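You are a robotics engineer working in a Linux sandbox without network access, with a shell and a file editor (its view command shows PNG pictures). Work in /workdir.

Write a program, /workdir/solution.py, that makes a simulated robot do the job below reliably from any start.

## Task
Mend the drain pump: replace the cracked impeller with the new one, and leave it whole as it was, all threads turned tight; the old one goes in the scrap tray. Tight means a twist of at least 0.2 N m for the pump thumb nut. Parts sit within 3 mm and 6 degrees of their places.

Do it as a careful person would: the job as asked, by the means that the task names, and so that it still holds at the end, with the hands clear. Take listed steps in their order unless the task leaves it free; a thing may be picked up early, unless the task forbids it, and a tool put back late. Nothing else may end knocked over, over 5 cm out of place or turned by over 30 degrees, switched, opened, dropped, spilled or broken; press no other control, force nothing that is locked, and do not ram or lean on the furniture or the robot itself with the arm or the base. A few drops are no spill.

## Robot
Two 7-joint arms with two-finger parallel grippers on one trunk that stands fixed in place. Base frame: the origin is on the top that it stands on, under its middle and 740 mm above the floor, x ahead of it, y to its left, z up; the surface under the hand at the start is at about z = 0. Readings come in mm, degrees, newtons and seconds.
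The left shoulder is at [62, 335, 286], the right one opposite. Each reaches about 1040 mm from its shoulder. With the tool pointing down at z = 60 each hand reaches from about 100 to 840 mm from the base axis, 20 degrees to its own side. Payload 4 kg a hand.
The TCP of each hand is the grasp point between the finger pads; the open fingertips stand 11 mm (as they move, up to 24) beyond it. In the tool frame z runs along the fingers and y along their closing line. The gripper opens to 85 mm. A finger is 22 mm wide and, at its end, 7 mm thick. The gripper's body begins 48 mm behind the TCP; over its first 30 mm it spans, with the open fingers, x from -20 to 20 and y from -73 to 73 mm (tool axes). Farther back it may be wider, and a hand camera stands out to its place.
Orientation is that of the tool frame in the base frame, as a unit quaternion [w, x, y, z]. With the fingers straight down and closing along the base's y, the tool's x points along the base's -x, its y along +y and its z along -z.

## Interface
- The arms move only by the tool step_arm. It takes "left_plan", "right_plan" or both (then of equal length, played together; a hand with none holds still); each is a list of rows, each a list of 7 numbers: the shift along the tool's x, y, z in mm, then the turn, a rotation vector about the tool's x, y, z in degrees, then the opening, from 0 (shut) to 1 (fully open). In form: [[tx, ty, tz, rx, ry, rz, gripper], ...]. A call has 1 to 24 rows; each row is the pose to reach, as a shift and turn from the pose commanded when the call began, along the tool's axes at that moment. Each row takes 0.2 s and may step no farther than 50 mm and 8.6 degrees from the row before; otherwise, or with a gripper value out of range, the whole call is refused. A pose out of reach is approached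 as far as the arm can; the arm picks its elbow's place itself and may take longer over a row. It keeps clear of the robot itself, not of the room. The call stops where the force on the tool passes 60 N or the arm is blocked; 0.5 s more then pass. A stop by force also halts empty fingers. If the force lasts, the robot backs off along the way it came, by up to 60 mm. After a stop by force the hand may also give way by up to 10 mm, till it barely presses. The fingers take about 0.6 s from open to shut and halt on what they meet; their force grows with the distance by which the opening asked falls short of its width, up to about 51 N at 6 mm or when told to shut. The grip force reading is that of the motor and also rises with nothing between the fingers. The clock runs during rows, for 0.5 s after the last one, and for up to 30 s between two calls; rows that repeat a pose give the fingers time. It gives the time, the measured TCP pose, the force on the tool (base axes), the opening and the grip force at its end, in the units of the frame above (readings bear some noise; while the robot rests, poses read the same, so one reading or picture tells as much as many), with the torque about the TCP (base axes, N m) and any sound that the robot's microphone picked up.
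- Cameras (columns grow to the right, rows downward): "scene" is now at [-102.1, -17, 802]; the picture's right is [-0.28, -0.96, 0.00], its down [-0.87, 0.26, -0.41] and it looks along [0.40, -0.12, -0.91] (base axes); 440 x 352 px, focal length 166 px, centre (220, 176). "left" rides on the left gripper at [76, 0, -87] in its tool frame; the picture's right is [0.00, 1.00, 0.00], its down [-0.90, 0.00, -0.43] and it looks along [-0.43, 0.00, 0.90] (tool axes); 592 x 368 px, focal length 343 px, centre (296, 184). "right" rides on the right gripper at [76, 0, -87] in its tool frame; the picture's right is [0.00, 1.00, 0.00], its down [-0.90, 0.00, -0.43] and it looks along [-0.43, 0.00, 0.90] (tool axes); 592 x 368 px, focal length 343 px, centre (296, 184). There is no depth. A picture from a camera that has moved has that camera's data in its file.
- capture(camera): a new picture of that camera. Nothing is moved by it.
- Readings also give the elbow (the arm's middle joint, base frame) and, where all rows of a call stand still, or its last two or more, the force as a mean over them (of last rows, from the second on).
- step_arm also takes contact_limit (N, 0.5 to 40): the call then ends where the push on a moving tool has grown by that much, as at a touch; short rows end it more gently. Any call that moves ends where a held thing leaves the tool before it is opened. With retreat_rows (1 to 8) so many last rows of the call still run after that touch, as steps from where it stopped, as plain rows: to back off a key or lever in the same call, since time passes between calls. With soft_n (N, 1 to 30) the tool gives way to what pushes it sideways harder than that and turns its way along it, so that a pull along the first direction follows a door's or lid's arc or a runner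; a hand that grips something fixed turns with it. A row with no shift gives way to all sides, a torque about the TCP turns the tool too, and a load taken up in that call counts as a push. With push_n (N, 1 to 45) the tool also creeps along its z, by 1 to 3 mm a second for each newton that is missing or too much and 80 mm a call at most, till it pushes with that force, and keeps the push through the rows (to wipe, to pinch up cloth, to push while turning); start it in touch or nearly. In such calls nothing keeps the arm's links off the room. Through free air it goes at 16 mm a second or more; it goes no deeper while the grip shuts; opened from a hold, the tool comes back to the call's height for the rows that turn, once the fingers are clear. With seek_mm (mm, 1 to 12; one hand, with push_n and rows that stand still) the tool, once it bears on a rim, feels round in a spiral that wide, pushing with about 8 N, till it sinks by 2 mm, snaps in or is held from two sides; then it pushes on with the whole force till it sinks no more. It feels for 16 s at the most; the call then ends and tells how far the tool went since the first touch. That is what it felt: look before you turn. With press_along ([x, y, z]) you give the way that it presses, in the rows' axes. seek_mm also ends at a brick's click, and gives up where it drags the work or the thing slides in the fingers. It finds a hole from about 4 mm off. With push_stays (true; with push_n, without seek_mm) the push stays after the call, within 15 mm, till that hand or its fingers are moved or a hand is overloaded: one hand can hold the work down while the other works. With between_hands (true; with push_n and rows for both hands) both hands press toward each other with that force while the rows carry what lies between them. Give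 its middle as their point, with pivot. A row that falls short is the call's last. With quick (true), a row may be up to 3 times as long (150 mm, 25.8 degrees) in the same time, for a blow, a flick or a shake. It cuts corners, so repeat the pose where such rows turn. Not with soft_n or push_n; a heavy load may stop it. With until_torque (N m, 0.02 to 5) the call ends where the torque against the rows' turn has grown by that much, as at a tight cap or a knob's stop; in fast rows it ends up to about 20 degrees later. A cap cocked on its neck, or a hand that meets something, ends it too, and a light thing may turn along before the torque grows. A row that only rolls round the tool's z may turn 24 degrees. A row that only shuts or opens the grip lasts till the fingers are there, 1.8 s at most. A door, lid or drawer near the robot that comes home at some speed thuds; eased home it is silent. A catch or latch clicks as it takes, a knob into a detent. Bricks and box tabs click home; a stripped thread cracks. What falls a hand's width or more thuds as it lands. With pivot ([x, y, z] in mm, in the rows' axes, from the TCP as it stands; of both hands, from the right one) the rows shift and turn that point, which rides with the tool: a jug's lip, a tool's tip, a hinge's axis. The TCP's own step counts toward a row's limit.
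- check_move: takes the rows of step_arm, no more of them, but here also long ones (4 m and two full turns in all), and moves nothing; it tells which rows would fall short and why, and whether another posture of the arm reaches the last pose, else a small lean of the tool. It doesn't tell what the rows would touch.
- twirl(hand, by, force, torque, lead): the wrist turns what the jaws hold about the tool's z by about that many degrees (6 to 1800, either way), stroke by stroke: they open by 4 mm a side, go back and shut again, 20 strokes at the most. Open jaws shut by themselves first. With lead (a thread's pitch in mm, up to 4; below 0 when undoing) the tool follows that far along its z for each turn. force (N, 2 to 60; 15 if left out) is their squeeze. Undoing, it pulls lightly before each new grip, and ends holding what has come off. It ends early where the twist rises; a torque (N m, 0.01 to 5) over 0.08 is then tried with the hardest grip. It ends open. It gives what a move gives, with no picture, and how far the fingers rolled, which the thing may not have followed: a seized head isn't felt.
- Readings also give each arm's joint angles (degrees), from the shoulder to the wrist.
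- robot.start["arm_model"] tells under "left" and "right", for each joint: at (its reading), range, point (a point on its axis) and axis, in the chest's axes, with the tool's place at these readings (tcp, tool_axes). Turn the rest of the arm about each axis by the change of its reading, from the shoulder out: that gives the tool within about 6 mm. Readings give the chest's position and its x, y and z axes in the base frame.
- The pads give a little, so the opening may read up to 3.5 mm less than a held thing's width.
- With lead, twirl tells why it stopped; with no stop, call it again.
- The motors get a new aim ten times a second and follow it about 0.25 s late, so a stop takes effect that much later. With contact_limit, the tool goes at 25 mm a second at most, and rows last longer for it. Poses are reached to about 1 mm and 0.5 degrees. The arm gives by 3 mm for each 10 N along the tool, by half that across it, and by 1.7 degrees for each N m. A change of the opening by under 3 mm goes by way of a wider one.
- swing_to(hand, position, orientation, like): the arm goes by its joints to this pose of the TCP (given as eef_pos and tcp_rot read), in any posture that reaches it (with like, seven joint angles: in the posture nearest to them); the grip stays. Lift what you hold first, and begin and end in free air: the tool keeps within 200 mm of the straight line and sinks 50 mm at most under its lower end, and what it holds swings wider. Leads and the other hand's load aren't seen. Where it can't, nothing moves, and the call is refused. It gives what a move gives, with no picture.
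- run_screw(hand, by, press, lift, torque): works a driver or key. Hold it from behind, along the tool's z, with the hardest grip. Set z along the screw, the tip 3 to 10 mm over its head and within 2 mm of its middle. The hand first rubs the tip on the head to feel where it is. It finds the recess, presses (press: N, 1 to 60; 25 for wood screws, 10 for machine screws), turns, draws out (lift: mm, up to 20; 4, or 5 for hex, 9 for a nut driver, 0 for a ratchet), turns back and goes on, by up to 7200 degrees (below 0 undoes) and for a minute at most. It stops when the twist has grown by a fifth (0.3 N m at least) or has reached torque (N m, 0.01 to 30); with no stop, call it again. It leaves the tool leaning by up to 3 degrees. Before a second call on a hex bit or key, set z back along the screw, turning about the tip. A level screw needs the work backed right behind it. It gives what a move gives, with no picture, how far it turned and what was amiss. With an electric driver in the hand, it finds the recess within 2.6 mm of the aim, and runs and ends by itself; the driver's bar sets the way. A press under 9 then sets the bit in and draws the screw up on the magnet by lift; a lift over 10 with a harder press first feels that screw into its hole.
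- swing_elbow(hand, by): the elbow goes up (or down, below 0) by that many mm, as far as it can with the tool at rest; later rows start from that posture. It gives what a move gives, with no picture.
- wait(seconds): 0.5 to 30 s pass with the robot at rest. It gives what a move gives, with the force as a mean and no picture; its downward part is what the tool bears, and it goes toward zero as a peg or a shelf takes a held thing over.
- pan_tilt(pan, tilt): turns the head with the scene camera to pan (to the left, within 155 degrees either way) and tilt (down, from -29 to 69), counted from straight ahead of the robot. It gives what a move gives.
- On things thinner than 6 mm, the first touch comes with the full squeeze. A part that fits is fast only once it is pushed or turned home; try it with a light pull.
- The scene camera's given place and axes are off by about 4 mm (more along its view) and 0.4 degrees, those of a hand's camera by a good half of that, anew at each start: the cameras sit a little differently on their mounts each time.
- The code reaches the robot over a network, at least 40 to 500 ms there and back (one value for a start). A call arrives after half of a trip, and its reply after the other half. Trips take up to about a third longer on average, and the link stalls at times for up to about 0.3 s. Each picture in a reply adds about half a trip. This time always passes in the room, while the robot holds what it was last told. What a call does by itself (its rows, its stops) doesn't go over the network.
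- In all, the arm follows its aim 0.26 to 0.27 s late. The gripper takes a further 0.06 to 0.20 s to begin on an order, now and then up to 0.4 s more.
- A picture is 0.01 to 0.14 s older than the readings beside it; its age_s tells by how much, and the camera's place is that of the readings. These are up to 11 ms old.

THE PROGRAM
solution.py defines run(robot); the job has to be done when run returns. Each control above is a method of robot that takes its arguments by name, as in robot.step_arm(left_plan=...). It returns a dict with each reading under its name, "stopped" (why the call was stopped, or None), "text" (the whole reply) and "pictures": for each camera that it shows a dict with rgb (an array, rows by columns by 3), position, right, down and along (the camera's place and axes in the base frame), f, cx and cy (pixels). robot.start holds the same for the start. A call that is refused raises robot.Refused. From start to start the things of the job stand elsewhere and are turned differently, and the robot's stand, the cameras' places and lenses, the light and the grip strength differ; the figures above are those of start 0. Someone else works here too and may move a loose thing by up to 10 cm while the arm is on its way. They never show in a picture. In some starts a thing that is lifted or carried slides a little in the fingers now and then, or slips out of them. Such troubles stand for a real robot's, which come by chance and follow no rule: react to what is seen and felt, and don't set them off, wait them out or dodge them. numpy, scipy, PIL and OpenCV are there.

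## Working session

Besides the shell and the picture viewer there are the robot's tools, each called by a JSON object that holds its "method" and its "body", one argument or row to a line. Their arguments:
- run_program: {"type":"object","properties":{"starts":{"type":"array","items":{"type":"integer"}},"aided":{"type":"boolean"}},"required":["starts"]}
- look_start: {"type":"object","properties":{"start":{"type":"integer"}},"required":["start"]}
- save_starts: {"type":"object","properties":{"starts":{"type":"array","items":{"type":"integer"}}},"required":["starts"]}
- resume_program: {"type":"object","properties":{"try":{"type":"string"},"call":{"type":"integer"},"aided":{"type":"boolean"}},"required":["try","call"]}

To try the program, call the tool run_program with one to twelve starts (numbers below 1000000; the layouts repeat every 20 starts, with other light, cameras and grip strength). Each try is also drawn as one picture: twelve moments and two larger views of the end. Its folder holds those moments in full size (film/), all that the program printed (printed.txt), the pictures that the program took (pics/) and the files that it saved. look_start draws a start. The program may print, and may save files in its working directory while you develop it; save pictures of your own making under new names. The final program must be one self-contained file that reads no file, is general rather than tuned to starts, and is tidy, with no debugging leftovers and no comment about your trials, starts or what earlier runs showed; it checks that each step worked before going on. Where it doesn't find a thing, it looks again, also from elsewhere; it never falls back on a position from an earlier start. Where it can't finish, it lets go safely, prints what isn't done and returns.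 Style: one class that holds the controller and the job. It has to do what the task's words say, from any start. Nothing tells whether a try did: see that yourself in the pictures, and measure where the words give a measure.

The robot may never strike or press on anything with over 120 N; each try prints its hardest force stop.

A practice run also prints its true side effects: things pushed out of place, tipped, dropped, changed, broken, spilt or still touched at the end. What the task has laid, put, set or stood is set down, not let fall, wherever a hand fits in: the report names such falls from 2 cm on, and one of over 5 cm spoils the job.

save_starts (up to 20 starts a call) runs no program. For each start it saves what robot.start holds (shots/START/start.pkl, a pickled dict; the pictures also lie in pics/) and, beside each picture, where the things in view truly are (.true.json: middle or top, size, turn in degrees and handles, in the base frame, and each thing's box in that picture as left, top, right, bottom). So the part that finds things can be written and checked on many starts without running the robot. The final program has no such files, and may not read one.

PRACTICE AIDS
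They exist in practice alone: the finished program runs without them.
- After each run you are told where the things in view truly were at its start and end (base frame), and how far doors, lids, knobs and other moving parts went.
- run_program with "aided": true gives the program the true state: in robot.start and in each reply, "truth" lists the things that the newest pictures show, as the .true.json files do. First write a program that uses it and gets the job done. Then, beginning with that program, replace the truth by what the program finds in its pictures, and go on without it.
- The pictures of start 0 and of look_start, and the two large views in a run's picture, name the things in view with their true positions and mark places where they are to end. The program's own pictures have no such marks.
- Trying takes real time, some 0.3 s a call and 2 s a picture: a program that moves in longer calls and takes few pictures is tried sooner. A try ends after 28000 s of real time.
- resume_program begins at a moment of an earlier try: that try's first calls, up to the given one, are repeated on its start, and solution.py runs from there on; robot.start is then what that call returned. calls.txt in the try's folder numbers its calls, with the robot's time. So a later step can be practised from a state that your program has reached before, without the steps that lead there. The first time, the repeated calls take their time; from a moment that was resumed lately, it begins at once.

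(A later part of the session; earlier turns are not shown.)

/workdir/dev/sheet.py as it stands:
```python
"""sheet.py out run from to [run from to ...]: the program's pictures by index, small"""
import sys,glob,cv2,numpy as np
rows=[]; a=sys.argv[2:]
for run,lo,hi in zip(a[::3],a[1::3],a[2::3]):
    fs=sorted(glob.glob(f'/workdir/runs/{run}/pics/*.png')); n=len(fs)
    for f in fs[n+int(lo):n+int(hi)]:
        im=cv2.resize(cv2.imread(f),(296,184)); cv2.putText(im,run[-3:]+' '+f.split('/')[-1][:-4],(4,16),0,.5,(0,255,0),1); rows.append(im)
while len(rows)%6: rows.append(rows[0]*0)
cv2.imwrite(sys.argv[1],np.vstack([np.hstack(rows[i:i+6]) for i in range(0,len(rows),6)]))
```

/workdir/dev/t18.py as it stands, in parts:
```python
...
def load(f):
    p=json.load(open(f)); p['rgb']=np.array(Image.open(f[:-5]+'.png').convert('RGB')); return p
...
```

View /workdir/pics/s043.png

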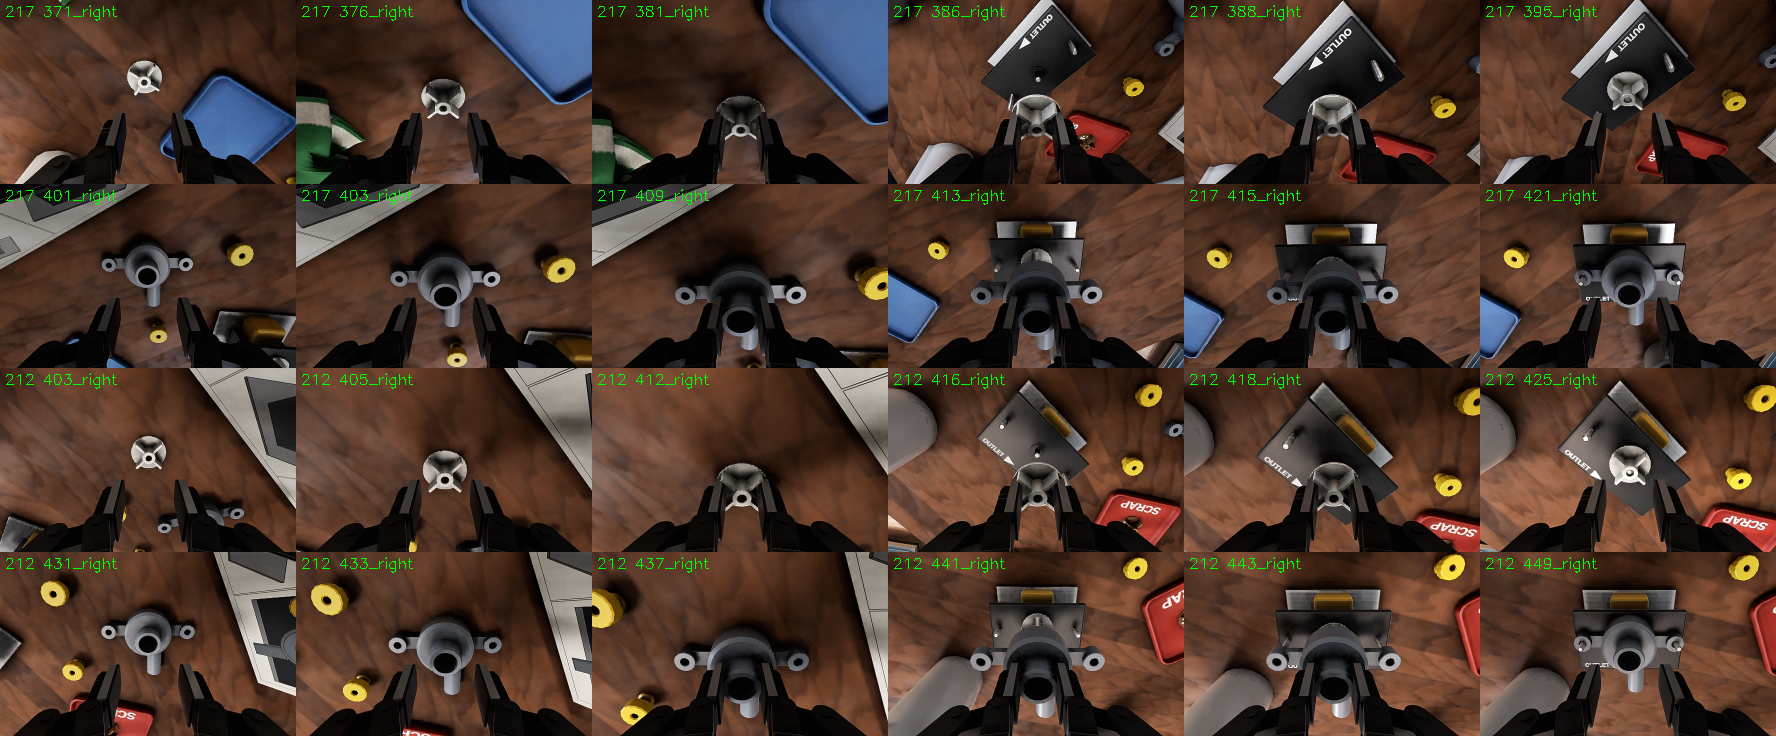

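{"method": "run_program", "body": {
  "starts": [200,201,202,204,206,207]
}}

```text
start 200: the program ran to its end; ended at 1300 s after 722 calls; force stops 0; side effects: none; picture: runs/044_start200/film.png
truly, at the start (base frame, mm): drain pump motor middle [253.0, 8.0, 42.0], turned -86.0 degrees; new impeller middle [291.0, 319.0, 9.0], turned 57.0 degrees; pump cover middle [238.0, 7.0, 82.0], turned -86.0 degrees; pump thumb nut middle [250.0, 56.0, 84.0], turned -86.0 degrees; pump thumb nut middle [256.0, -40.0, 84.0], turned -86.0 degrees; pmp scrap top [231.0, -256.0, 4.0], turned -63.0 degrees; drain pump leaflet middle [515.0, 14.0, 133.0], turned -90.0 degrees; scrap tray middle [231.0, -256.0, 7.0], turned -63.0 degrees; spares tray middle [215.0, 231.0, 7.0], turned -104.0 degrees; red tea towel middle [280.0, -465.0, 21.0], its own corners [[154.0, -469.0, 1.0], [245.0, -515.0, 1.0], [419.0, -414.0, 1.0], [310.0, -511.0, 23.0]], 19% lying open
truly, at the end (base frame, mm): drain pump motor middle [249.0, 7.0, 42.0], turned -88.0 degrees; pump cover middle [234.0, 7.0, 82.0], turned -88.0 degrees; pump thumb nut middle [248.0, 55.0, 84.0], turned 26.0 degrees; pump thumb nut middle [250.0, -41.0, 84.0], turned 10.0 degrees; cracked impeller middle [232.0, -257.0, 13.0], turned -122.0 degrees; pmp scrap top [231.0, -256.0, 4.0], turned -63.0 degrees
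The pump is mended.

start 201: the program ran to its end; ended at 1279 s after 702 calls; force stops 0; side effects: none; picture: runs/044_start201/film.png
truly, at the start (base frame, mm): drain pump motor middle [371.0, 71.0, 42.0], turned -96.0 degrees; new impeller middle [344.0, 254.0, 13.0], turned 89.0 degrees; pump cover middle [355.0, 73.0, 82.0], turned -96.0 degrees; pump thumb nut middle [376.0, 119.0, 84.0], turned -96.0 degrees; pump thumb nut middle [366.0, 24.0, 84.0], turned -96.0 degrees; cracked impeller middle [371.0, 71.0, 69.0], turned -96.0 degrees; pmp scrap top [361.0, -220.0, 4.0], turned -91.0 degrees; drain pump leaflet middle [621.0, 49.0, 133.0], turned -90.0 degrees; scrap tray middle [361.0, -220.0, 7.0], turned -91.0 degrees; green glass cloth middle [339.0, 541.0, 22.0], its own corners [[393.0, 593.0, 7.0], [354.0, 494.0, 1.0], [402.0, 511.0, 32.0], [273.0, 667.0, 1.0]], 25% lying open; spares tray middle [316.0, 296.0, 7.0], turned -98.0 degrees
truly, at the end (base frame, mm): drain pump motor middle [368.0, 67.0, 42.0], turned -102.0 degrees; pump cover middle [353.0, 70.0, 82.0], turned -102.0 degrees; pump thumb nut middle [378.0, 114.0, 84.0], turned 12.0 degrees; pump thumb nut middle [358.0, 20.0, 84.0], turned 5.0 degrees; cracked impeller middle [361.0, -219.0, 13.0], turned -122.0 degrees; pmp scrap top [361.0, -220.0, 4.0], turned -91.0 degrees
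Trouble: no hand can take the new impeller where it is
The pump is mended.

start 202: the program ran to its end; ended at 1254 s after 747 calls; force stops 0; side effects: none; picture: runs/044_start202/film.png
truly, at the start (base frame, mm): drain pump motor middle [280.0, 49.0, 42.0], turned -90.0 degrees; new impeller middle [376.0, 277.0, 9.0], turned -56.0 degrees; pump cover middle [265.0, 49.0, 82.0], turned -90.0 degrees; pump thumb nut middle [280.0, 97.0, 84.0], turned -90.0 degrees; pump thumb nut middle [280.0, 1.0, 84.0], turned -90.0 degrees; pmp scrap top [255.0, -211.0, 4.0], turned -68.0 degrees; drain pump leaflet middle [550.0, 49.0, 133.0], turned -90.0 degrees; spares tray middle [290.0, 304.0, 7.0], turned -99.0 degrees; scrap tray middle [255.0, -211.0, 7.0], turned -68.0 degrees
truly, at the end (base frame, mm): drain pump motor middle [265.0, 53.0, 42.0], turned -88.0 degrees; new impeller middle [265.0, 53.0, 69.0], turned -87.0 degrees; pump cover middle [249.0, 52.0, 82.0], turned -88.0 degrees; pump thumb nut middle [263.0, 101.0, 84.0], turned -98.0 degrees; pump thumb nut middle [267.0, 5.0, 84.0], turned 10.0 degrees; cracked impeller middle [256.0, -213.0, 13.0], turned -129.0 degrees; pmp scrap top [255.0, -211.0, 4.0], turned -68.0 degrees
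Trouble: the first nut has slid in behind the fingertips
Trouble: the cover has swung round in the fingers
The pump is mended.

start 204: the program ran to its end; ended at 1251 s after 680 calls; force stops 0; side effects: none; picture: runs/044_start204/film.png
truly, at the start (base frame, mm): drain pump motor middle [154.0, -116.0, 42.0], turned -70.0 degrees; new impeller middle [161.0, 37.0, 9.0], turned 153.0 degrees; pump cover middle [139.0, -121.0, 82.0], turned -70.0 degrees; pump thumb nut middle [137.0, -71.0, 84.0], turned -70.0 degrees; pump thumb nut middle [170.0, -161.0, 84.0], turned -70.0 degrees; pmp scrap top [249.0, -317.0, 4.0], turned -83.0 degrees; scrap tray middle [249.0, -317.0, 7.0], turned -83.0 degrees; drain pump leaflet middle [504.0, -18.0, 133.0], turned -85.0 degrees; red tea towel middle [280.0, -535.0, 21.0], its own corners [[154.0, -539.0, 1.0], [245.0, -585.0, 1.0], [419.0, -485.0, 1.0], [310.0, -582.0, 23.0]], 19% lying open
truly, at the end (base frame, mm): drain pump motor middle [150.0, -95.0, 42.0], turned -77.0 degrees; new impeller middle [150.0, -95.0, 69.0], turned 103.0 degrees; pump cover middle [135.0, -98.0, 82.0], turned -78.0 degrees; pump thumb nut middle [140.0, -48.0, 84.0], turned -33.0 degrees; pump thumb nut middle [160.0, -142.0, 84.0], turned 36.0 degrees; cracked impeller middle [250.0, -318.0, 13.0], turned -22.0 degrees; pmp scrap top [249.0, -317.0, 4.0], turned -83.0 degrees
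The pump is mended.

start 206: the program ran to its end; ended at 1044 s after 685 calls; force stops 0; side effects: none; picture: runs/044_start206/film.png
truly, at the start (base frame, mm): drain pump motor middle [344.0, -18.0, 42.0], turned -74.0 degrees; new impeller middle [321.0, 255.0, 13.0], turned 80.0 degrees; pump cover middle [329.0, -22.0, 82.0], turned -74.0 degrees; pump thumb nut middle [331.0, 28.0, 84.0], turned -74.0 degrees; pump thumb nut middle [357.0, -65.0, 84.0], turned -74.0 degrees; cracked impeller middle [344.0, -18.0, 69.0], turned -74.0 degrees; pmp scrap top [286.0, -238.0, 4.0], turned -90.0 degrees; drain pump leaflet middle [586.0, 14.0, 133.0], turned -90.0 degrees; scrap tray middle [286.0, -238.0, 7.0], turned -90.0 degrees; spares tray middle [282.0, 222.0, 7.0], turned -86.0 degrees; red tea towel middle [350.0, -465.0, 21.0], its own corners [[225.0, -469.0, 1.0], [316.0, -515.0, 1.0], [490.0, -414.0, 1.0], [380.0, -511.0, 23.0]], 19% lying open
truly, at the end (base frame, mm): drain pump motor middle [336.0, -16.0, 42.0], turned -72.0 degrees; pump cover middle [322.0, -20.0, 82.0], turned -71.0 degrees; pump thumb nut middle [321.0, 30.0, 84.0], turned 33.0 degrees; pump thumb nut middle [352.0, -61.0, 84.0], turned 26.0 degrees; cracked impeller middle [286.0, -238.0, 13.0], turned -118.0 degrees; pmp scrap top [286.0, -238.0, 4.0], turned -90.0 degrees
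Trouble: no hand can take the new impeller where it is
The pump is mended.

start 207: the program ran to its end; ended at 1053 s after 664 calls; force stops 0; side effects: none; picture: runs/044_start207/film.png
truly, at the start (base frame, mm): drain pump motor middle [347.0, 98.0, 42.0], turned -115.0 degrees; new impeller middle [307.0, 269.0, 9.0], turned -12.0 degrees; pump cover middle [334.0, 104.0, 82.0], turned -115.0 degrees; pump thumb nut middle [368.0, 141.0, 84.0], turned -115.0 degrees; pump thumb nut middle [327.0, 54.0, 84.0], turned -115.0 degrees; cracked impeller middle [347.0, 98.0, 69.0], turned -115.0 degrees; pmp scrap top [311.0, -173.0, 4.0], turned -80.0 degrees; drain pump leaflet middle [586.0, 85.0, 133.0], turned -90.0 degrees; scrap tray middle [311.0, -173.0, 7.0], turned -80.0 degrees; spares tray middle [288.0, 361.0, 7.0], turned -76.0 degrees; green glass cloth middle [303.0, 576.0, 22.0], its own corners [[358.0, 628.0, 7.0], [318.0, 530.0, 1.0], [367.0, 547.0, 32.0], [238.0, 702.0, 1.0]], 25% lying open
truly, at the end (base frame, mm): drain pump motor middle [339.0, 100.0, 42.0], turned -119.0 degrees; pump cover middle [326.0, 108.0, 82.0], turned -120.0 degrees; pump thumb nut middle [363.0, 142.0, 84.0], turned 14.0 degrees; pump thumb nut middle [316.0, 58.0, 84.0], turned 15.0 degrees; cracked impeller middle [311.0, -172.0, 13.0], turned -110.0 degrees; pmp scrap top [311.0, -173.0, 4.0], turned -80.0 degrees
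The pump is mended.
```

```bash
cd /workdir; cmp solution.py old/solution_043.py && echo same; python dev/sheet.py pics/s044.png 044_start200 -40 -34 044_start201 -40 -34 044_start206 -40 -34 044_start207 -40 -34; ls runs/044_start202/pics/*.png | wc -l; python dev/sheet.py pics/s202.png 044_start202 -92 -32
```

```text
same
105
```

View /workdir/pics/s044.png

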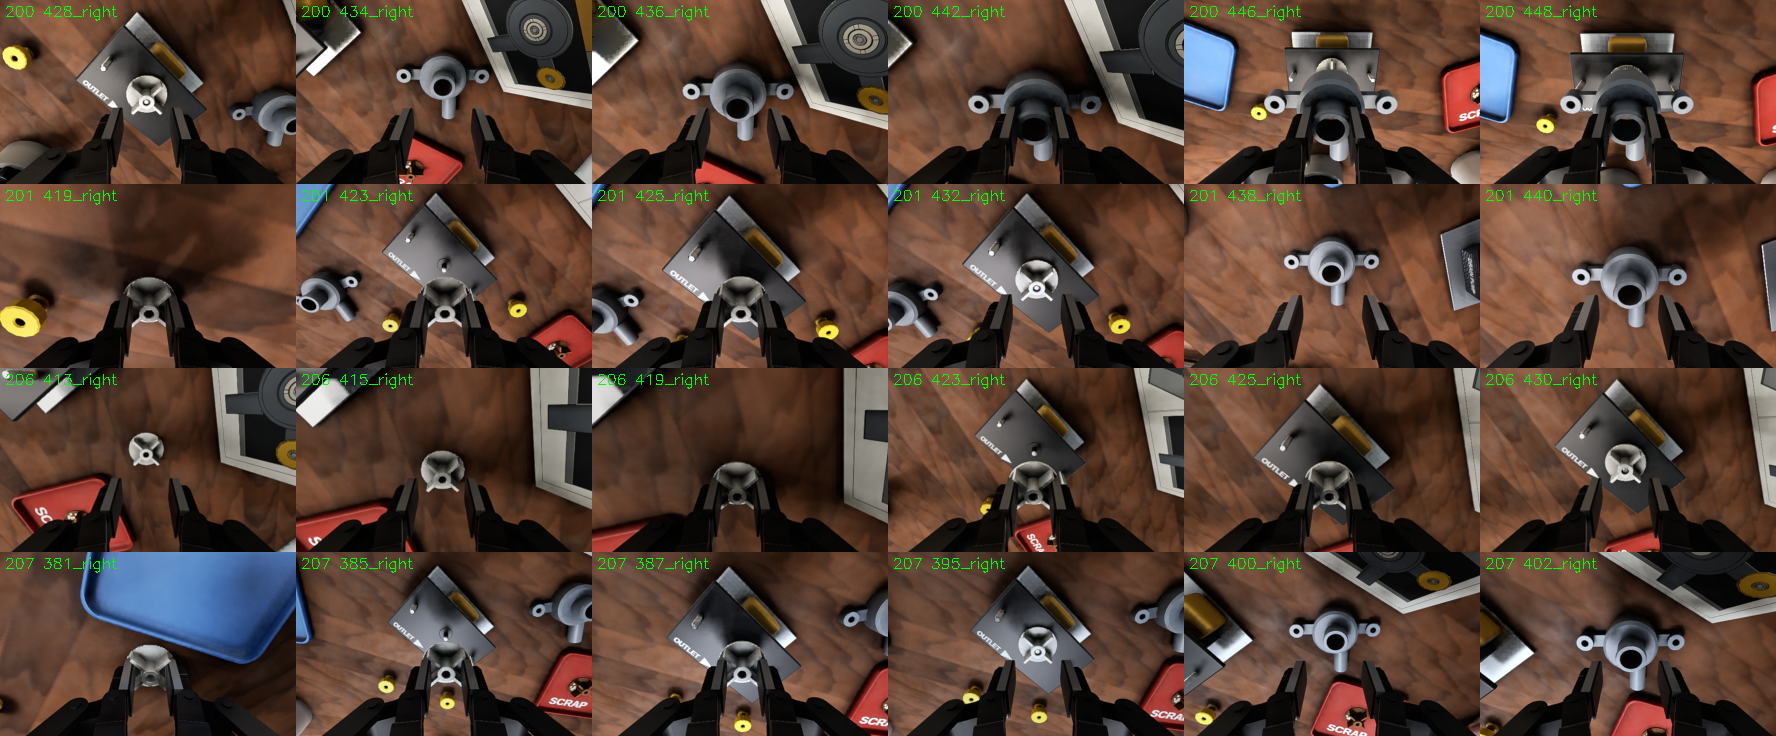

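View /workdir/pics/s202.png

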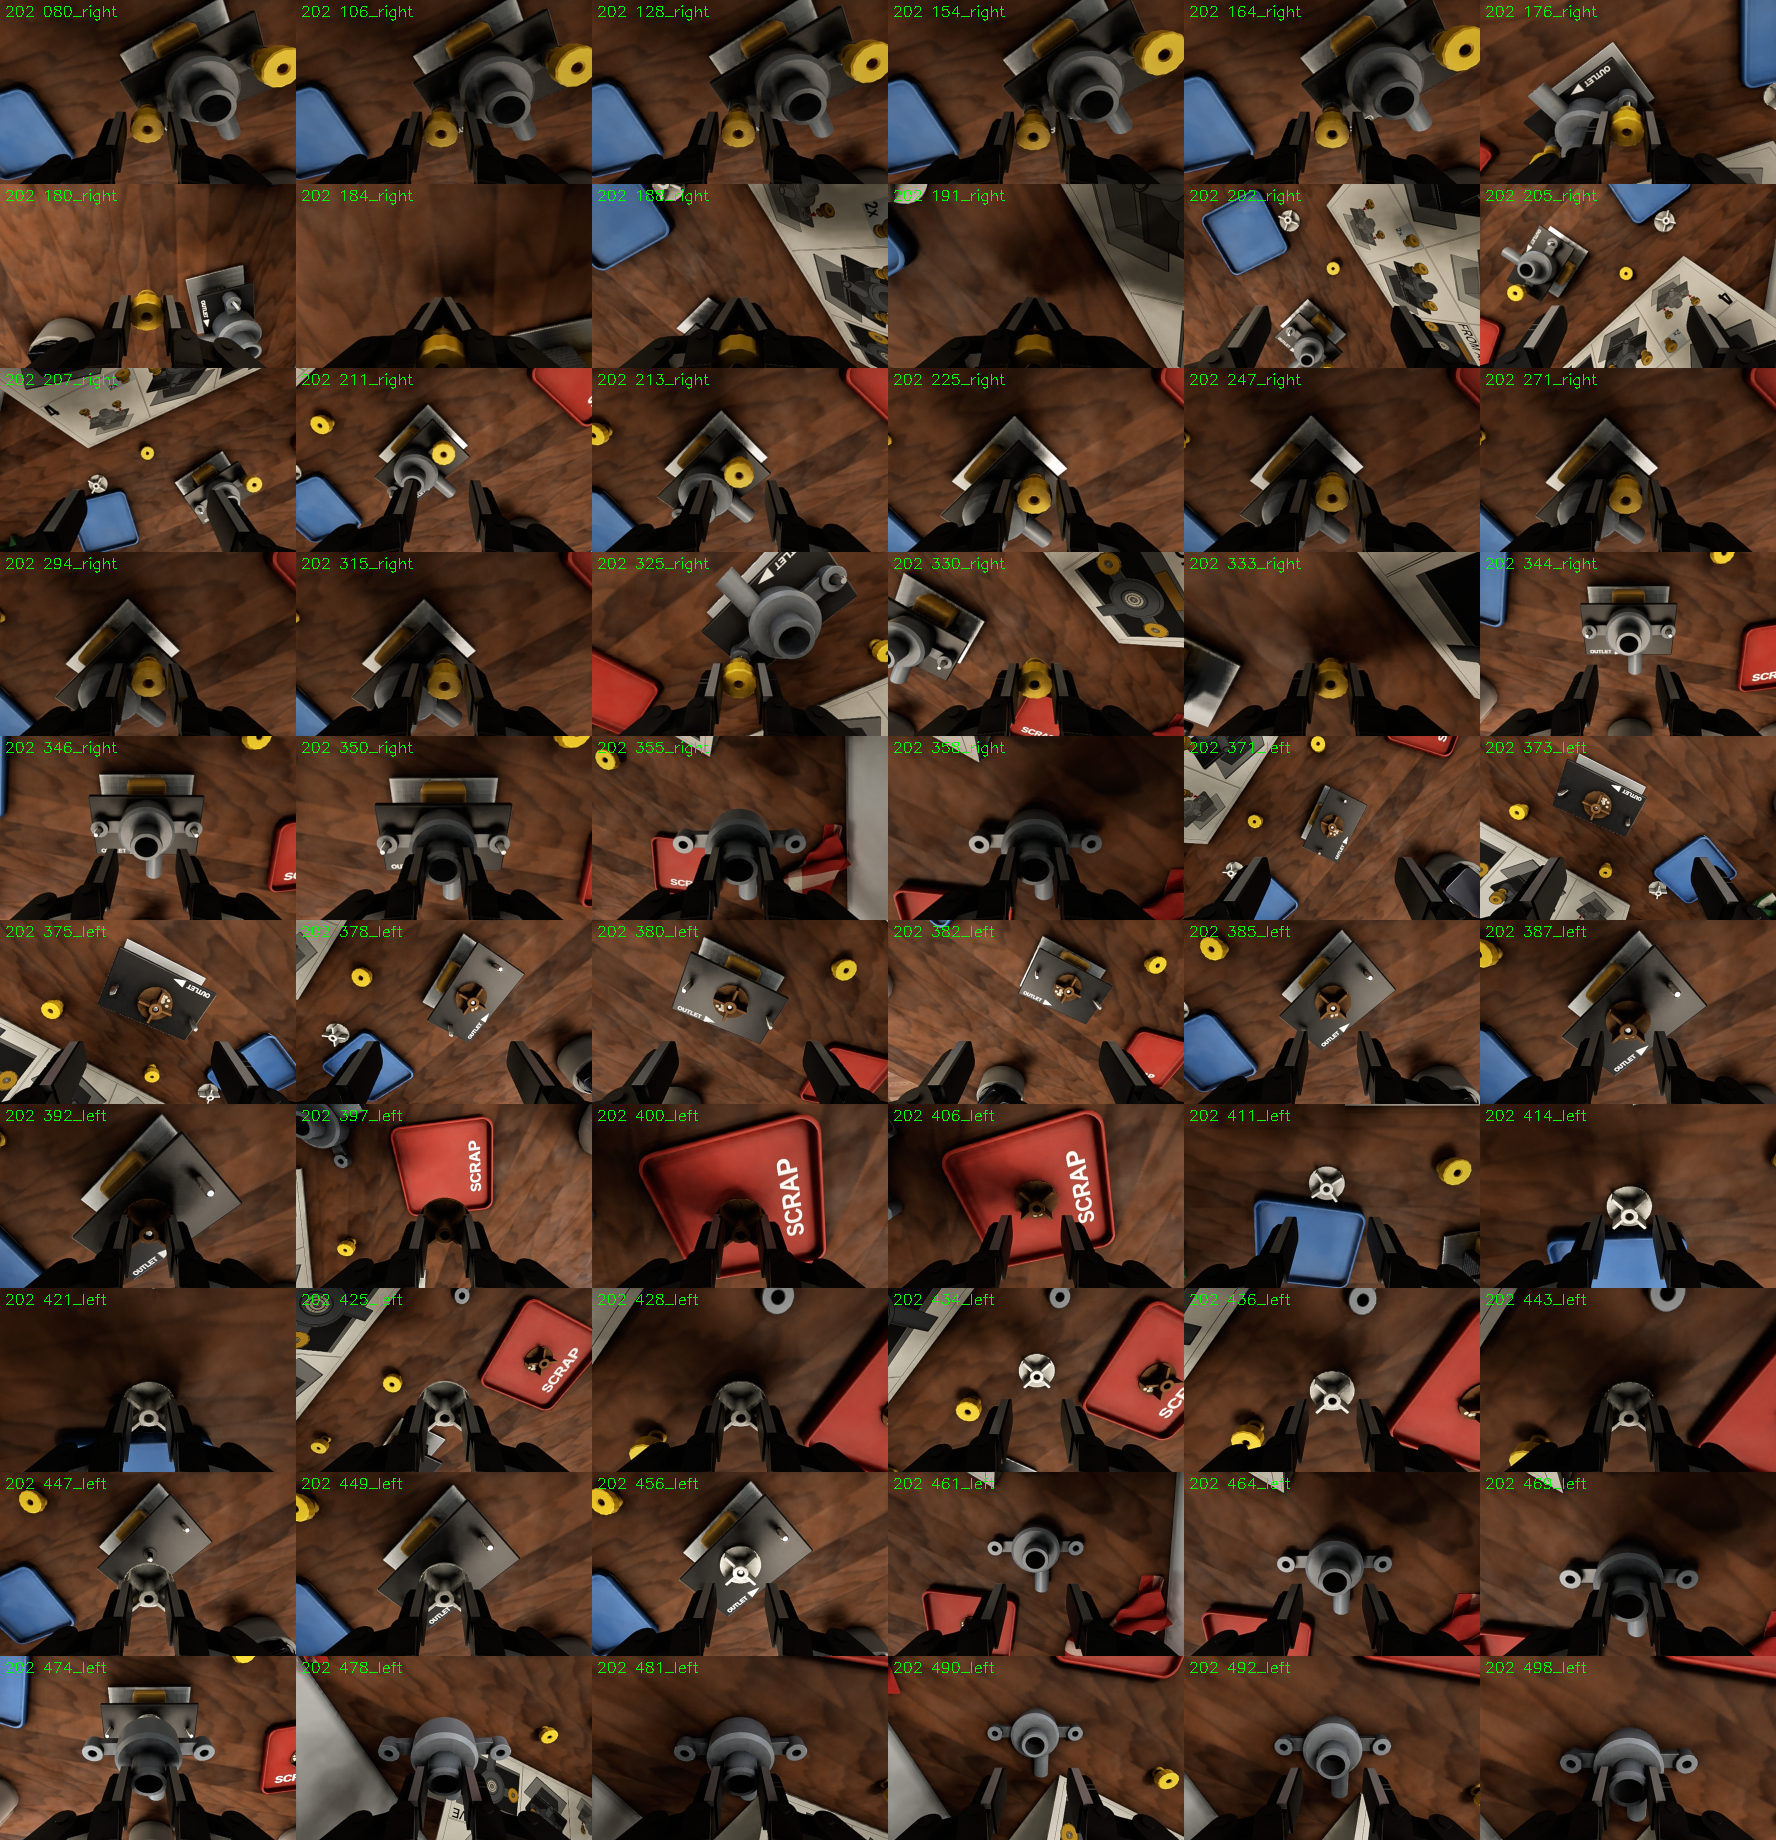

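{"method": "run_program", "body": {
  "starts": [208,209,210,211]
}}

```text
start 208: the program ran to its end; ended at 1280 s after 682 calls; force stops 0; side effects: none; picture: runs/045_start208/film.png
truly, at the start (base frame, mm): drain pump motor middle [373.0, 53.0, 42.0], turned -116.0 degrees; new impeller middle [272.0, 232.0, 13.0], turned 121.0 degrees; pump cover middle [359.0, 59.0, 82.0], turned -116.0 degrees; pump thumb nut middle [394.0, 96.0, 84.0], turned -116.0 degrees; pump thumb nut middle [352.0, 10.0, 84.0], turned -116.0 degrees; cracked impeller middle [373.0, 53.0, 69.0], turned -116.0 degrees; pmp scrap top [319.0, -230.0, 4.0], turned -74.0 degrees; drain pump leaflet middle [621.0, 49.0, 133.0], turned -90.0 degrees; scrap tray middle [319.0, -230.0, 7.0], turned -74.0 degrees; spares tray middle [307.0, 259.0, 7.0], turned -81.0 degrees; red tea towel middle [386.0, -429.0, 21.0], its own corners [[260.0, -433.0, 1.0], [351.0, -479.0, 1.0], [525.0, -379.0, 1.0], [416.0, -476.0, 23.0]], 19% lying open
truly, at the end (base frame, mm): drain pump motor middle [359.0, 54.0, 42.0], turned -125.0 degrees; pump cover middle [347.0, 63.0, 82.0], turned -126.0 degrees; pump thumb nut middle [387.0, 93.0, 84.0], turned 2.0 degrees; pump thumb nut middle [331.0, 15.0, 84.0], turned -24.0 degrees; cracked impeller middle [320.0, -230.0, 13.0], turned -104.0 degrees; pmp scrap top [319.0, -230.0, 4.0], turned -74.0 degrees
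Trouble: the pump has shifted under the hand
The pump is mended.

start 209: the program ran to its end; ended at 1122 s after 709 calls; force stops 0; side effects: none; picture: runs/045_start209/film.png
truly, at the start (base frame, mm): drain pump motor middle [281.0, -24.0, 42.0], turned -105.0 degrees; new impeller middle [249.0, 276.0, 9.0], turned -14.0 degrees; pump cover middle [266.0, -20.0, 82.0], turned -105.0 degrees; pmp scrap top [237.0, -288.0, 4.0], turned -93.0 degrees; drain pump leaflet middle [515.0, -57.0, 133.0], turned -90.0 degrees; scrap tray middle [237.0, -288.0, 7.0], turned -93.0 degrees; spares tray middle [220.0, 190.0, 7.0], turned -95.0 degrees
truly, at the end (base frame, mm): drain pump motor middle [275.0, -18.0, 42.0], turned -91.0 degrees; pump cover middle [260.0, -18.0, 82.0], turned -91.0 degrees; pump thumb nut middle [276.0, 30.0, 84.0], turned -15.0 degrees; pump thumb nut middle [275.0, -66.0, 84.0], turned -8.0 degrees; cracked impeller middle [238.0, -289.0, 13.0], turned -122.0 degrees; pmp scrap top [237.0, -288.0, 4.0], turned -93.0 degrees
Trouble: no hand can take the new impeller where it is
The pump is mended.

start 210: the program ran to its end; ended at 1004 s after 650 calls; force stops 0; side effects: none; picture: runs/045_start210/film.png
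truly, at the start (base frame, mm): drain pump motor middle [315.0, -57.0, 42.0], turned -90.0 degrees; new impeller middle [373.0, 91.0, 9.0], turned 113.0 degrees; pump cover middle [300.0, -57.0, 82.0], turned -90.0 degrees; pmp scrap top [280.0, -314.0, 4.0], turned -102.0 degrees; scrap tray middle [280.0, -314.0, 7.0], turned -102.0 degrees; red tea towel middle [350.0, -535.0, 21.0], its own corners [[225.0, -539.0, 1.0], [316.0, -585.0, 1.0], [490.0, -485.0, 1.0], [380.0, -582.0, 23.0]], 19% lying open; drain pump leaflet middle [586.0, -57.0, 133.0], turned -90.0 degrees; spares tray middle [330.0, 196.0, 7.0], turned -58.0 degrees
truly, at the end (base frame, mm): drain pump motor middle [315.0, -46.0, 42.0], turned -83.0 degrees; new impeller middle [315.0, -46.0, 69.0], turned 97.0 degrees; pump cover middle [299.0, -48.0, 82.0], turned -83.0 degrees; pump thumb nut middle [309.0, 1.0, 84.0], turned -2.0 degrees; pump thumb nut middle [320.0, -94.0, 84.0], turned 51.0 degrees; cracked impeller middle [281.0, -314.0, 13.0], turned -102.0 degrees; pmp scrap top [280.0, -314.0, 4.0], turned -102.0 degrees
The pump is mended.

start 211: the program ran to its end; ended at 1047 s after 690 calls; force stops 0; side effects: none; picture: runs/045_start211/film.png
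truly, at the start (base frame, mm): drain pump motor middle [388.0, -133.0, 42.0], turned -78.0 degrees; new impeller middle [282.0, 85.0, 9.0], turned -103.0 degrees; pump cover middle [373.0, -136.0, 82.0], turned -78.0 degrees; pump thumb nut middle [378.0, -86.0, 84.0], turned -78.0 degrees; pump thumb nut middle [398.0, -180.0, 84.0], turned -78.0 degrees; cracked impeller middle [388.0, -133.0, 69.0], turned -78.0 degrees; pmp scrap top [345.0, -369.0, 4.0], turned -111.0 degrees; scrap tray middle [345.0, -369.0, 7.0], turned -111.0 degrees; drain pump leaflet middle [621.0, -92.0, 133.0], turned -90.0 degrees; red tea towel middle [386.0, -571.0, 21.0], its own corners [[260.0, -575.0, 1.0], [351.0, -621.0, 1.0], [525.0, -520.0, 1.0], [416.0, -617.0, 23.0]], 19% lying open; spares tray middle [409.0, 177.0, 7.0], turned -102.0 degrees
truly, at the end (base frame, mm): drain pump motor middle [381.0, -127.0, 42.0], turned -71.0 degrees; new impeller middle [381.0, -127.0, 69.0], turned -71.0 degrees; pump cover middle [367.0, -133.0, 82.0], turned -71.0 degrees; pump thumb nut middle [366.0, -82.0, 84.0], turned 26.0 degrees; pump thumb nut middle [396.0, -173.0, 84.0], turned 19.0 degrees; cracked impeller middle [346.0, -369.0, 13.0], turned -142.0 degrees; pmp scrap top [345.0, -369.0, 4.0], turned -111.0 degrees
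Trouble: the pump has shifted under the hand
The pump is mended.
```

```bash
cd /workdir; for s in 208 211; do ls runs/045_start$s/pics/*.png | sed 's/.*\///;s/_.*//' | tr '\n' ' '; echo; done; python dev/sheet.py pics/s045.png 045_start208 -42 -30 045_start209 -40 -34
```

```text
000 000 000 008 011 015 017 020 022 025 030 033 045 073 098 124 144 155 159 163 173 175 188 212 234 255 260 262 275 298 306 310 314 325 327 334 338 341 354 356 358 360 363 365 368 370 376 380 384 391 400 404 410 414 416 423 428 430 436 441 444 451 456 458 464 469 471 477 480 482 510 529 549 569 576 585 592 597 600 606 610 612 619 622 624 648 668 690 711 719 728 738 
000 000 000 008 011 014 016 019 021 024 029 032 051 074 098 123 145 156 160 164 174 176 193 214 236 260 283 292 296 299 311 313 319 324 327 340 342 344 346 348 350 354 356 362 366 368 376 380 382 386 390 393 400 405 407 413 418 420 427 433 435 439 441 443 447 449 456 460 462 469 477 479 510 530 535 537 559 581 587 593 602 607 609 615 620 622 627 630 632 657 679 699 716 724 733 742 
```

View /workdir/pics/s045.png

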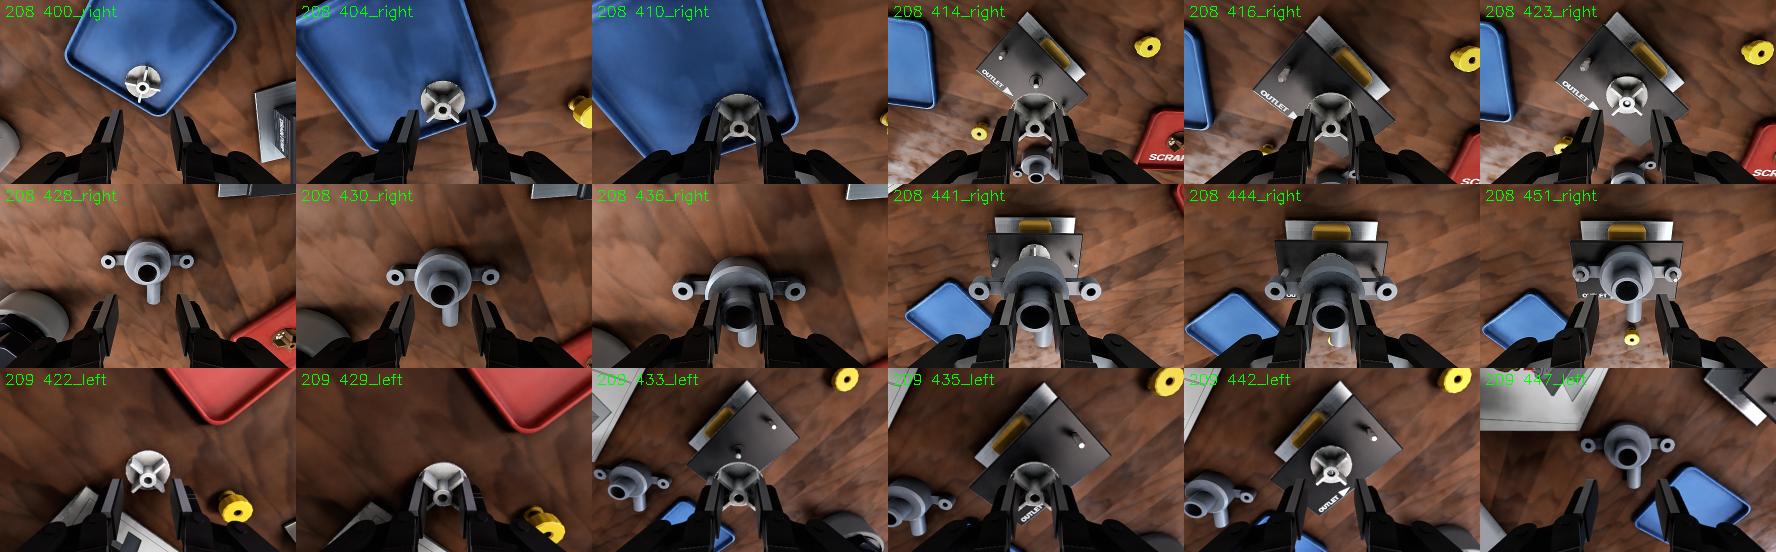

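```bash
cd /workdir; python - <<'E'
import cv2,glob,json,numpy as np
rows=[]
for run,ids in (('045_start208',(212,234,255,275)),('045_start211',(479,510,530,559))):
    r=[]
    for i in ids:
        f=glob.glob(f'runs/{run}/pics/{i:03d}_*.png')[0]; p=json.load(open(f[:-4]+'.json'))
        im=cv2.resize(cv2.imread(f),None,fx=.75,fy=.75); cv2.putText(im,f"{run[-3:]} {i} {p['position']}",(4,16),0,.5,(0,255,0),1); r.append(im)
    rows.append(np.hstack(r))
cv2.imwrite('pics/shift.png',np.vstack(rows))
E
```

```text
(no output)
```

View /workdir/pics/shift.png

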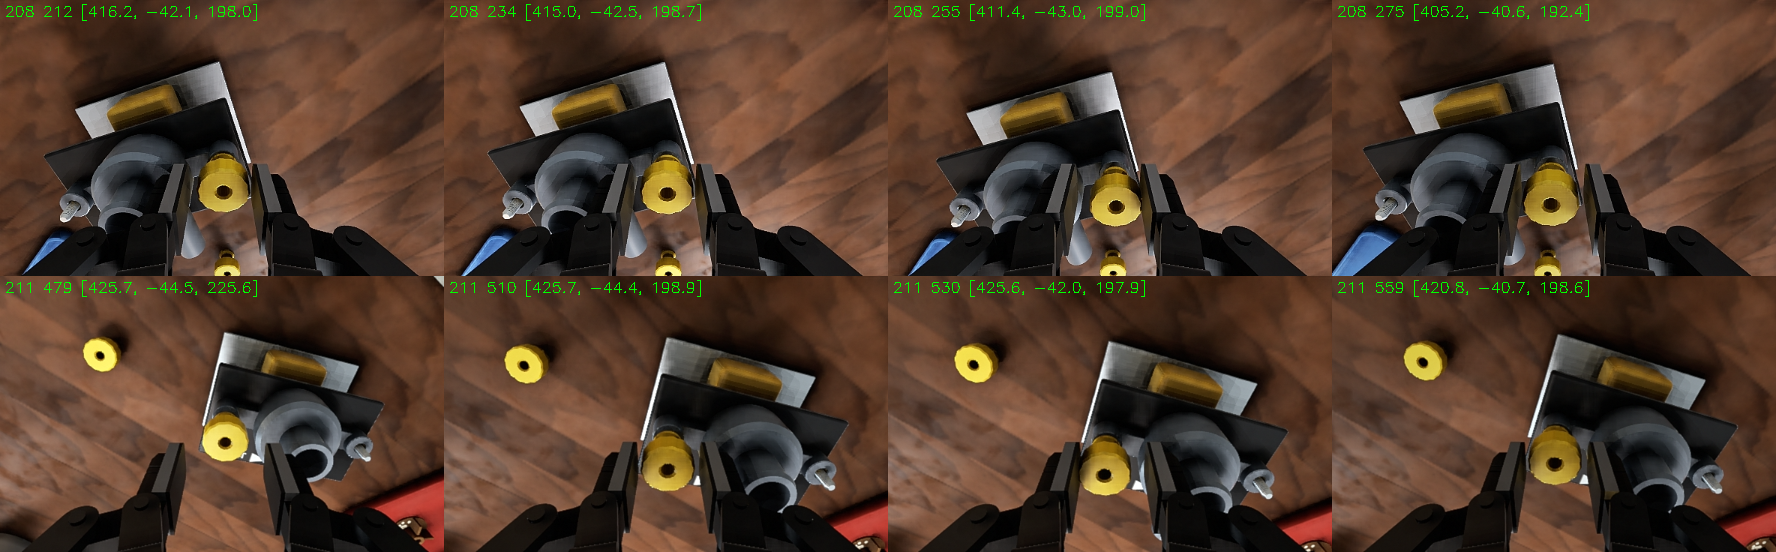

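{"method": "run_program", "body": {
  "starts": [213,214,215,216,218,219]
}}

```text
start 213: the program ran to its end; ended at 1218 s after 648 calls; force stops 0; side effects: none; picture: runs/046_start213/film.png
truly, at the start (base frame, mm): drain pump motor middle [351.0, -24.0, 42.0], turned -81.0 degrees; new impeller middle [310.0, 215.0, 13.0], turned 16.0 degrees; pump cover middle [336.0, -27.0, 82.0], turned -81.0 degrees; pump thumb nut middle [344.0, 23.0, 84.0], turned -81.0 degrees; pump thumb nut middle [359.0, -72.0, 84.0], turned -81.0 degrees; cracked impeller middle [351.0, -24.0, 69.0], turned -81.0 degrees; pmp scrap top [315.0, -242.0, 4.0], turned -111.0 degrees; scrap tray middle [315.0, -242.0, 7.0], turned -111.0 degrees; drain pump leaflet middle [621.0, -21.0, 133.0], turned -90.0 degrees; spares tray middle [344.0, 250.0, 7.0], turned -102.0 degrees; red tea towel middle [386.0, -500.0, 21.0], its own corners [[260.0, -504.0, 1.0], [351.0, -550.0, 1.0], [525.0, -449.0, 1.0], [416.0, -546.0, 23.0]], 19% lying open
truly, at the end (base frame, mm): drain pump motor middle [354.0, -23.0, 42.0], turned -76.0 degrees; pump cover middle [340.0, -26.0, 82.0], turned -76.0 degrees; pump thumb nut middle [342.0, 23.0, 84.0], turned 33.0 degrees; pump thumb nut middle [366.0, -70.0, 84.0], turned 27.0 degrees; cracked impeller middle [316.0, -241.0, 13.0], turned -111.0 degrees; pmp scrap top [315.0, -242.0, 4.0], turned -111.0 degrees
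The pump is mended.

start 214: the program ran to its end; ended at 982 s after 667 calls; force stops 0; side effects: none; picture: runs/046_start214/film.png
truly, at the start (base frame, mm): drain pump motor middle [344.0, 56.0, 42.0], turned -71.0 degrees; new impeller middle [288.0, 226.0, 9.0], turned 114.0 degrees; pump cover middle [330.0, 51.0, 82.0], turned -71.0 degrees; pump thumb nut middle [360.0, 11.0, 84.0], turned -71.0 degrees; cracked impeller middle [344.0, 56.0, 69.0], turned -71.0 degrees; pmp scrap top [291.0, -188.0, 4.0], turned -68.0 degrees; spares tray middle [273.0, 356.0, 7.0], turned -82.0 degrees; drain pump leaflet middle [586.0, 85.0, 133.0], turned -90.0 degrees; green glass cloth middle [303.0, 576.0, 22.0], its own corners [[358.0, 628.0, 7.0], [318.0, 530.0, 1.0], [367.0, 547.0, 32.0], [238.0, 702.0, 1.0]], 25% lying open; scrap tray middle [291.0, -188.0, 7.0], turned -68.0 degrees; red tea towel middle [350.0, -394.0, 21.0], its own corners [[225.0, -398.0, 1.0], [316.0, -444.0, 1.0], [490.0, -343.0, 1.0], [380.0, -440.0, 23.0]], 19% lying open
truly, at the end (base frame, mm): drain pump motor middle [333.0, 50.0, 42.0], turned -78.0 degrees; pump cover middle [317.0, 46.0, 82.0], turned -78.0 degrees; pump thumb nut middle [323.0, 97.0, 84.0], turned 10.0 degrees; pump thumb nut middle [342.0, 3.0, 84.0], turned 29.0 degrees; cracked impeller middle [291.0, -189.0, 13.0], turned -98.0 degrees; pmp scrap top [291.0, -188.0, 4.0], turned -68.0 degrees
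The pump is mended.

start 215: the program ran to its end; ended at 1038 s after 651 calls; force stops 0; side effects: none; picture: runs/046_start215/film.png
truly, at the start (base frame, mm): drain pump motor middle [315.0, -57.0, 42.0], turned -90.0 degrees; new impeller middle [314.0, 283.0, 9.0], turned 169.0 degrees; pump cover middle [300.0, -57.0, 82.0], turned -90.0 degrees; pmp scrap top [304.0, -282.0, 4.0], turned -128.0 degrees; drain pump leaflet middle [586.0, -57.0, 133.0], turned -90.0 degrees; spares tray middle [332.0, 183.0, 7.0], turned -99.0 degrees; scrap tray middle [304.0, -282.0, 7.0], turned -128.0 degrees; red tea towel middle [350.0, -535.0, 21.0], its own corners [[225.0, -539.0, 1.0], [316.0, -585.0, 1.0], [490.0, -485.0, 1.0], [380.0, -582.0, 23.0]], 19% lying open; green glass cloth middle [303.0, 435.0, 22.0], its own corners [[358.0, 486.0, 7.0], [318.0, 388.0, 1.0], [367.0, 405.0, 32.0], [238.0, 560.0, 1.0]], 25% lying open
truly, at the end (base frame, mm): drain pump motor middle [314.0, -55.0, 42.0], turned -84.0 degrees; pump cover middle [299.0, -57.0, 82.0], turned -84.0 degrees; pump thumb nut middle [309.0, -8.0, 84.0], turned -3.0 degrees; pump thumb nut middle [318.0, -103.0, 84.0], turned 26.0 degrees; cracked impeller middle [304.0, -282.0, 13.0], turned -128.0 degrees; pmp scrap top [304.0, -282.0, 4.0], turned -128.0 degrees
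The pump is mended.

start 216: the program ran to its end; ended at 1019 s after 667 calls; force stops 0; side effects: none; picture: runs/046_start216/film.png
truly, at the start (base frame, mm): drain pump motor middle [308.0, -69.0, 42.0], turned -59.0 degrees; new impeller middle [256.0, 213.0, 13.0], turned -4.0 degrees; pump cover middle [295.0, -77.0, 82.0], turned -59.0 degrees; pump thumb nut middle [283.0, -28.0, 84.0], turned -59.0 degrees; pump thumb nut middle [333.0, -111.0, 84.0], turned -59.0 degrees; cracked impeller middle [308.0, -69.0, 69.0], turned -59.0 degrees; pmp scrap top [256.0, -276.0, 4.0], turned -69.0 degrees; drain pump leaflet middle [550.0, -21.0, 133.0], turned -90.0 degrees; scrap tray middle [256.0, -276.0, 7.0], turned -69.0 degrees; spares tray middle [268.0, 242.0, 7.0], turned -78.0 degrees; red tea towel middle [315.0, -500.0, 21.0], its own corners [[189.0, -504.0, 1.0], [281.0, -550.0, 1.0], [454.0, -449.0, 1.0], [345.0, -546.0, 23.0]], 19% lying open
truly, at the end (base frame, mm): drain pump motor middle [309.0, -64.0, 42.0], turned -61.0 degrees; pump cover middle [297.0, -71.0, 82.0], turned -61.0 degrees; pump thumb nut middle [286.0, -22.0, 84.0], turned 35.0 degrees; pump thumb nut middle [333.0, -106.0, 84.0], turned -69.0 degrees; cracked impeller middle [259.0, -276.0, 13.0], turned -39.0 degrees; pmp scrap top [256.0, -276.0, 4.0], turned -69.0 degrees
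The pump is mended.

start 218: the program ran to its end; ended at 983 s after 641 calls; force stops 0; side effects: none; picture: runs/046_start218/film.png
truly, at the start (base frame, mm): drain pump motor middle [289.0, -26.0, 42.0], turned -83.0 degrees; new impeller middle [335.0, 195.0, 13.0], turned 141.0 degrees; pump cover middle [274.0, -28.0, 82.0], turned -83.0 degrees; pump thumb nut middle [283.0, 22.0, 84.0], turned -83.0 degrees; pump thumb nut middle [295.0, -73.0, 84.0], turned -83.0 degrees; pmp scrap top [262.0, -268.0, 4.0], turned -109.0 degrees; drain pump leaflet middle [550.0, -21.0, 133.0], turned -90.0 degrees; spares tray middle [303.0, 215.0, 7.0], turned -85.0 degrees; scrap tray middle [262.0, -268.0, 7.0], turned -109.0 degrees; red tea towel middle [315.0, -500.0, 21.0], its own corners [[189.0, -504.0, 1.0], [281.0, -550.0, 1.0], [454.0, -449.0, 1.0], [345.0, -546.0, 23.0]], 19% lying open; green glass cloth middle [268.0, 470.0, 22.0], its own corners [[322.0, 522.0, 7.0], [283.0, 424.0, 1.0], [331.0, 441.0, 32.0], [203.0, 596.0, 1.0]], 25% lying open
truly, at the end (base frame, mm): drain pump motor middle [284.0, -20.0, 42.0], turned -80.0 degrees; new impeller middle [284.0, -20.0, 69.0], turned 100.0 degrees; pump cover middle [269.0, -22.0, 82.0], turned -80.0 degrees; pump thumb nut middle [276.0, 27.0, 84.0], turned 57.0 degrees; pump thumb nut middle [293.0, -68.0, 84.0], turned 51.0 degrees; cracked impeller middle [262.0, -268.0, 13.0], turned -110.0 degrees; pmp scrap top [262.0, -268.0, 4.0], turned -109.0 degrees
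The pump is mended.

start 219: the program ran to its end; ended at 1150 s after 698 calls; force stops 0; side effects: none; picture: runs/046_start219/film.png
truly, at the start (base frame, mm): drain pump motor middle [247.0, 81.0, 42.0], turned -86.0 degrees; new impeller middle [268.0, 299.0, 13.0], turned 153.0 degrees; pump cover middle [232.0, 80.0, 82.0], turned -86.0 degrees; pump thumb nut middle [244.0, 129.0, 84.0], turned -86.0 degrees; pump thumb nut middle [251.0, 33.0, 84.0], turned -86.0 degrees; pmp scrap top [218.0, -180.0, 4.0], turned -87.0 degrees; drain pump leaflet middle [516.0, 83.0, 133.0], turned -89.0 degrees; spares tray middle [274.0, 320.0, 7.0], turned -107.0 degrees; scrap tray middle [218.0, -180.0, 7.0], turned -87.0 degrees; green glass cloth middle [232.0, 576.0, 22.0], its own corners [[287.0, 628.0, 7.0], [248.0, 530.0, 1.0], [296.0, 547.0, 32.0], [167.0, 702.0, 1.0]], 25% lying open
truly, at the end (base frame, mm): drain pump motor middle [239.0, 96.0, 42.0], turned -87.0 degrees; pump cover middle [223.0, 96.0, 82.0], turned -87.0 degrees; pump thumb nut middle [236.0, 144.0, 84.0], turned 175.0 degrees; pump thumb nut middle [241.0, 48.0, 84.0], turned 22.0 degrees; cracked impeller middle [217.0, -179.0, 13.0], turned -116.0 degrees; pmp scrap top [218.0, -180.0, 4.0], turned -87.0 degrees
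The pump is mended.
```

```bash
cd /workdir; cmp solution.py old/solution_043.py && cmp solution.py runs/046_start219/solution.py && echo same; python dev/sheet.py pics/s046.png 046_start213 -40 -34 046_start214 -40 -34 046_start215 -40 -34 046_start216 -40 -34 046_start219 -40 -34; grep -c Trouble runs/04[3-6]*/printed.txt | grep -v ":0"; grep -nE "#" solution.py | cut -c1-140
```

```text
same
runs/044_start201/printed.txt:1
runs/044_start202/printed.txt:2
runs/044_start206/printed.txt:1
runs/045_start208/printed.txt:1
runs/045_start209/printed.txt:1
runs/045_start211/printed.txt:1
15:# Poses
73:# Shapes, as lists of solids
174:# Pictures
372:# The things of the job, each with its origin in the middle of its foot
396:# colour, radius, level: the patch that it makes in a picture and the height of that patch
397:# period: the turn after which it looks the same; room: the radius that it and the hand round it need
398:# grip, yaws: where the TCP holds it; width: the gap of the fingers on it; margin: how much wider they open
399:# pinches: levels and widths at which the fingertips can take it across its axis, however it lies
400:# steady: the lean from which it rights itself; halfway: leans at which it lies still between two turns
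401:# seat: its place on the pump; entry: how far it slides down to that place
434:# Shares of a shape's edges that a picture has to show
448:# The robot
509:    # Moving
723:    # Seeing
981:    # Handling
1291:    # Turning the nuts
1408:    # The job
```

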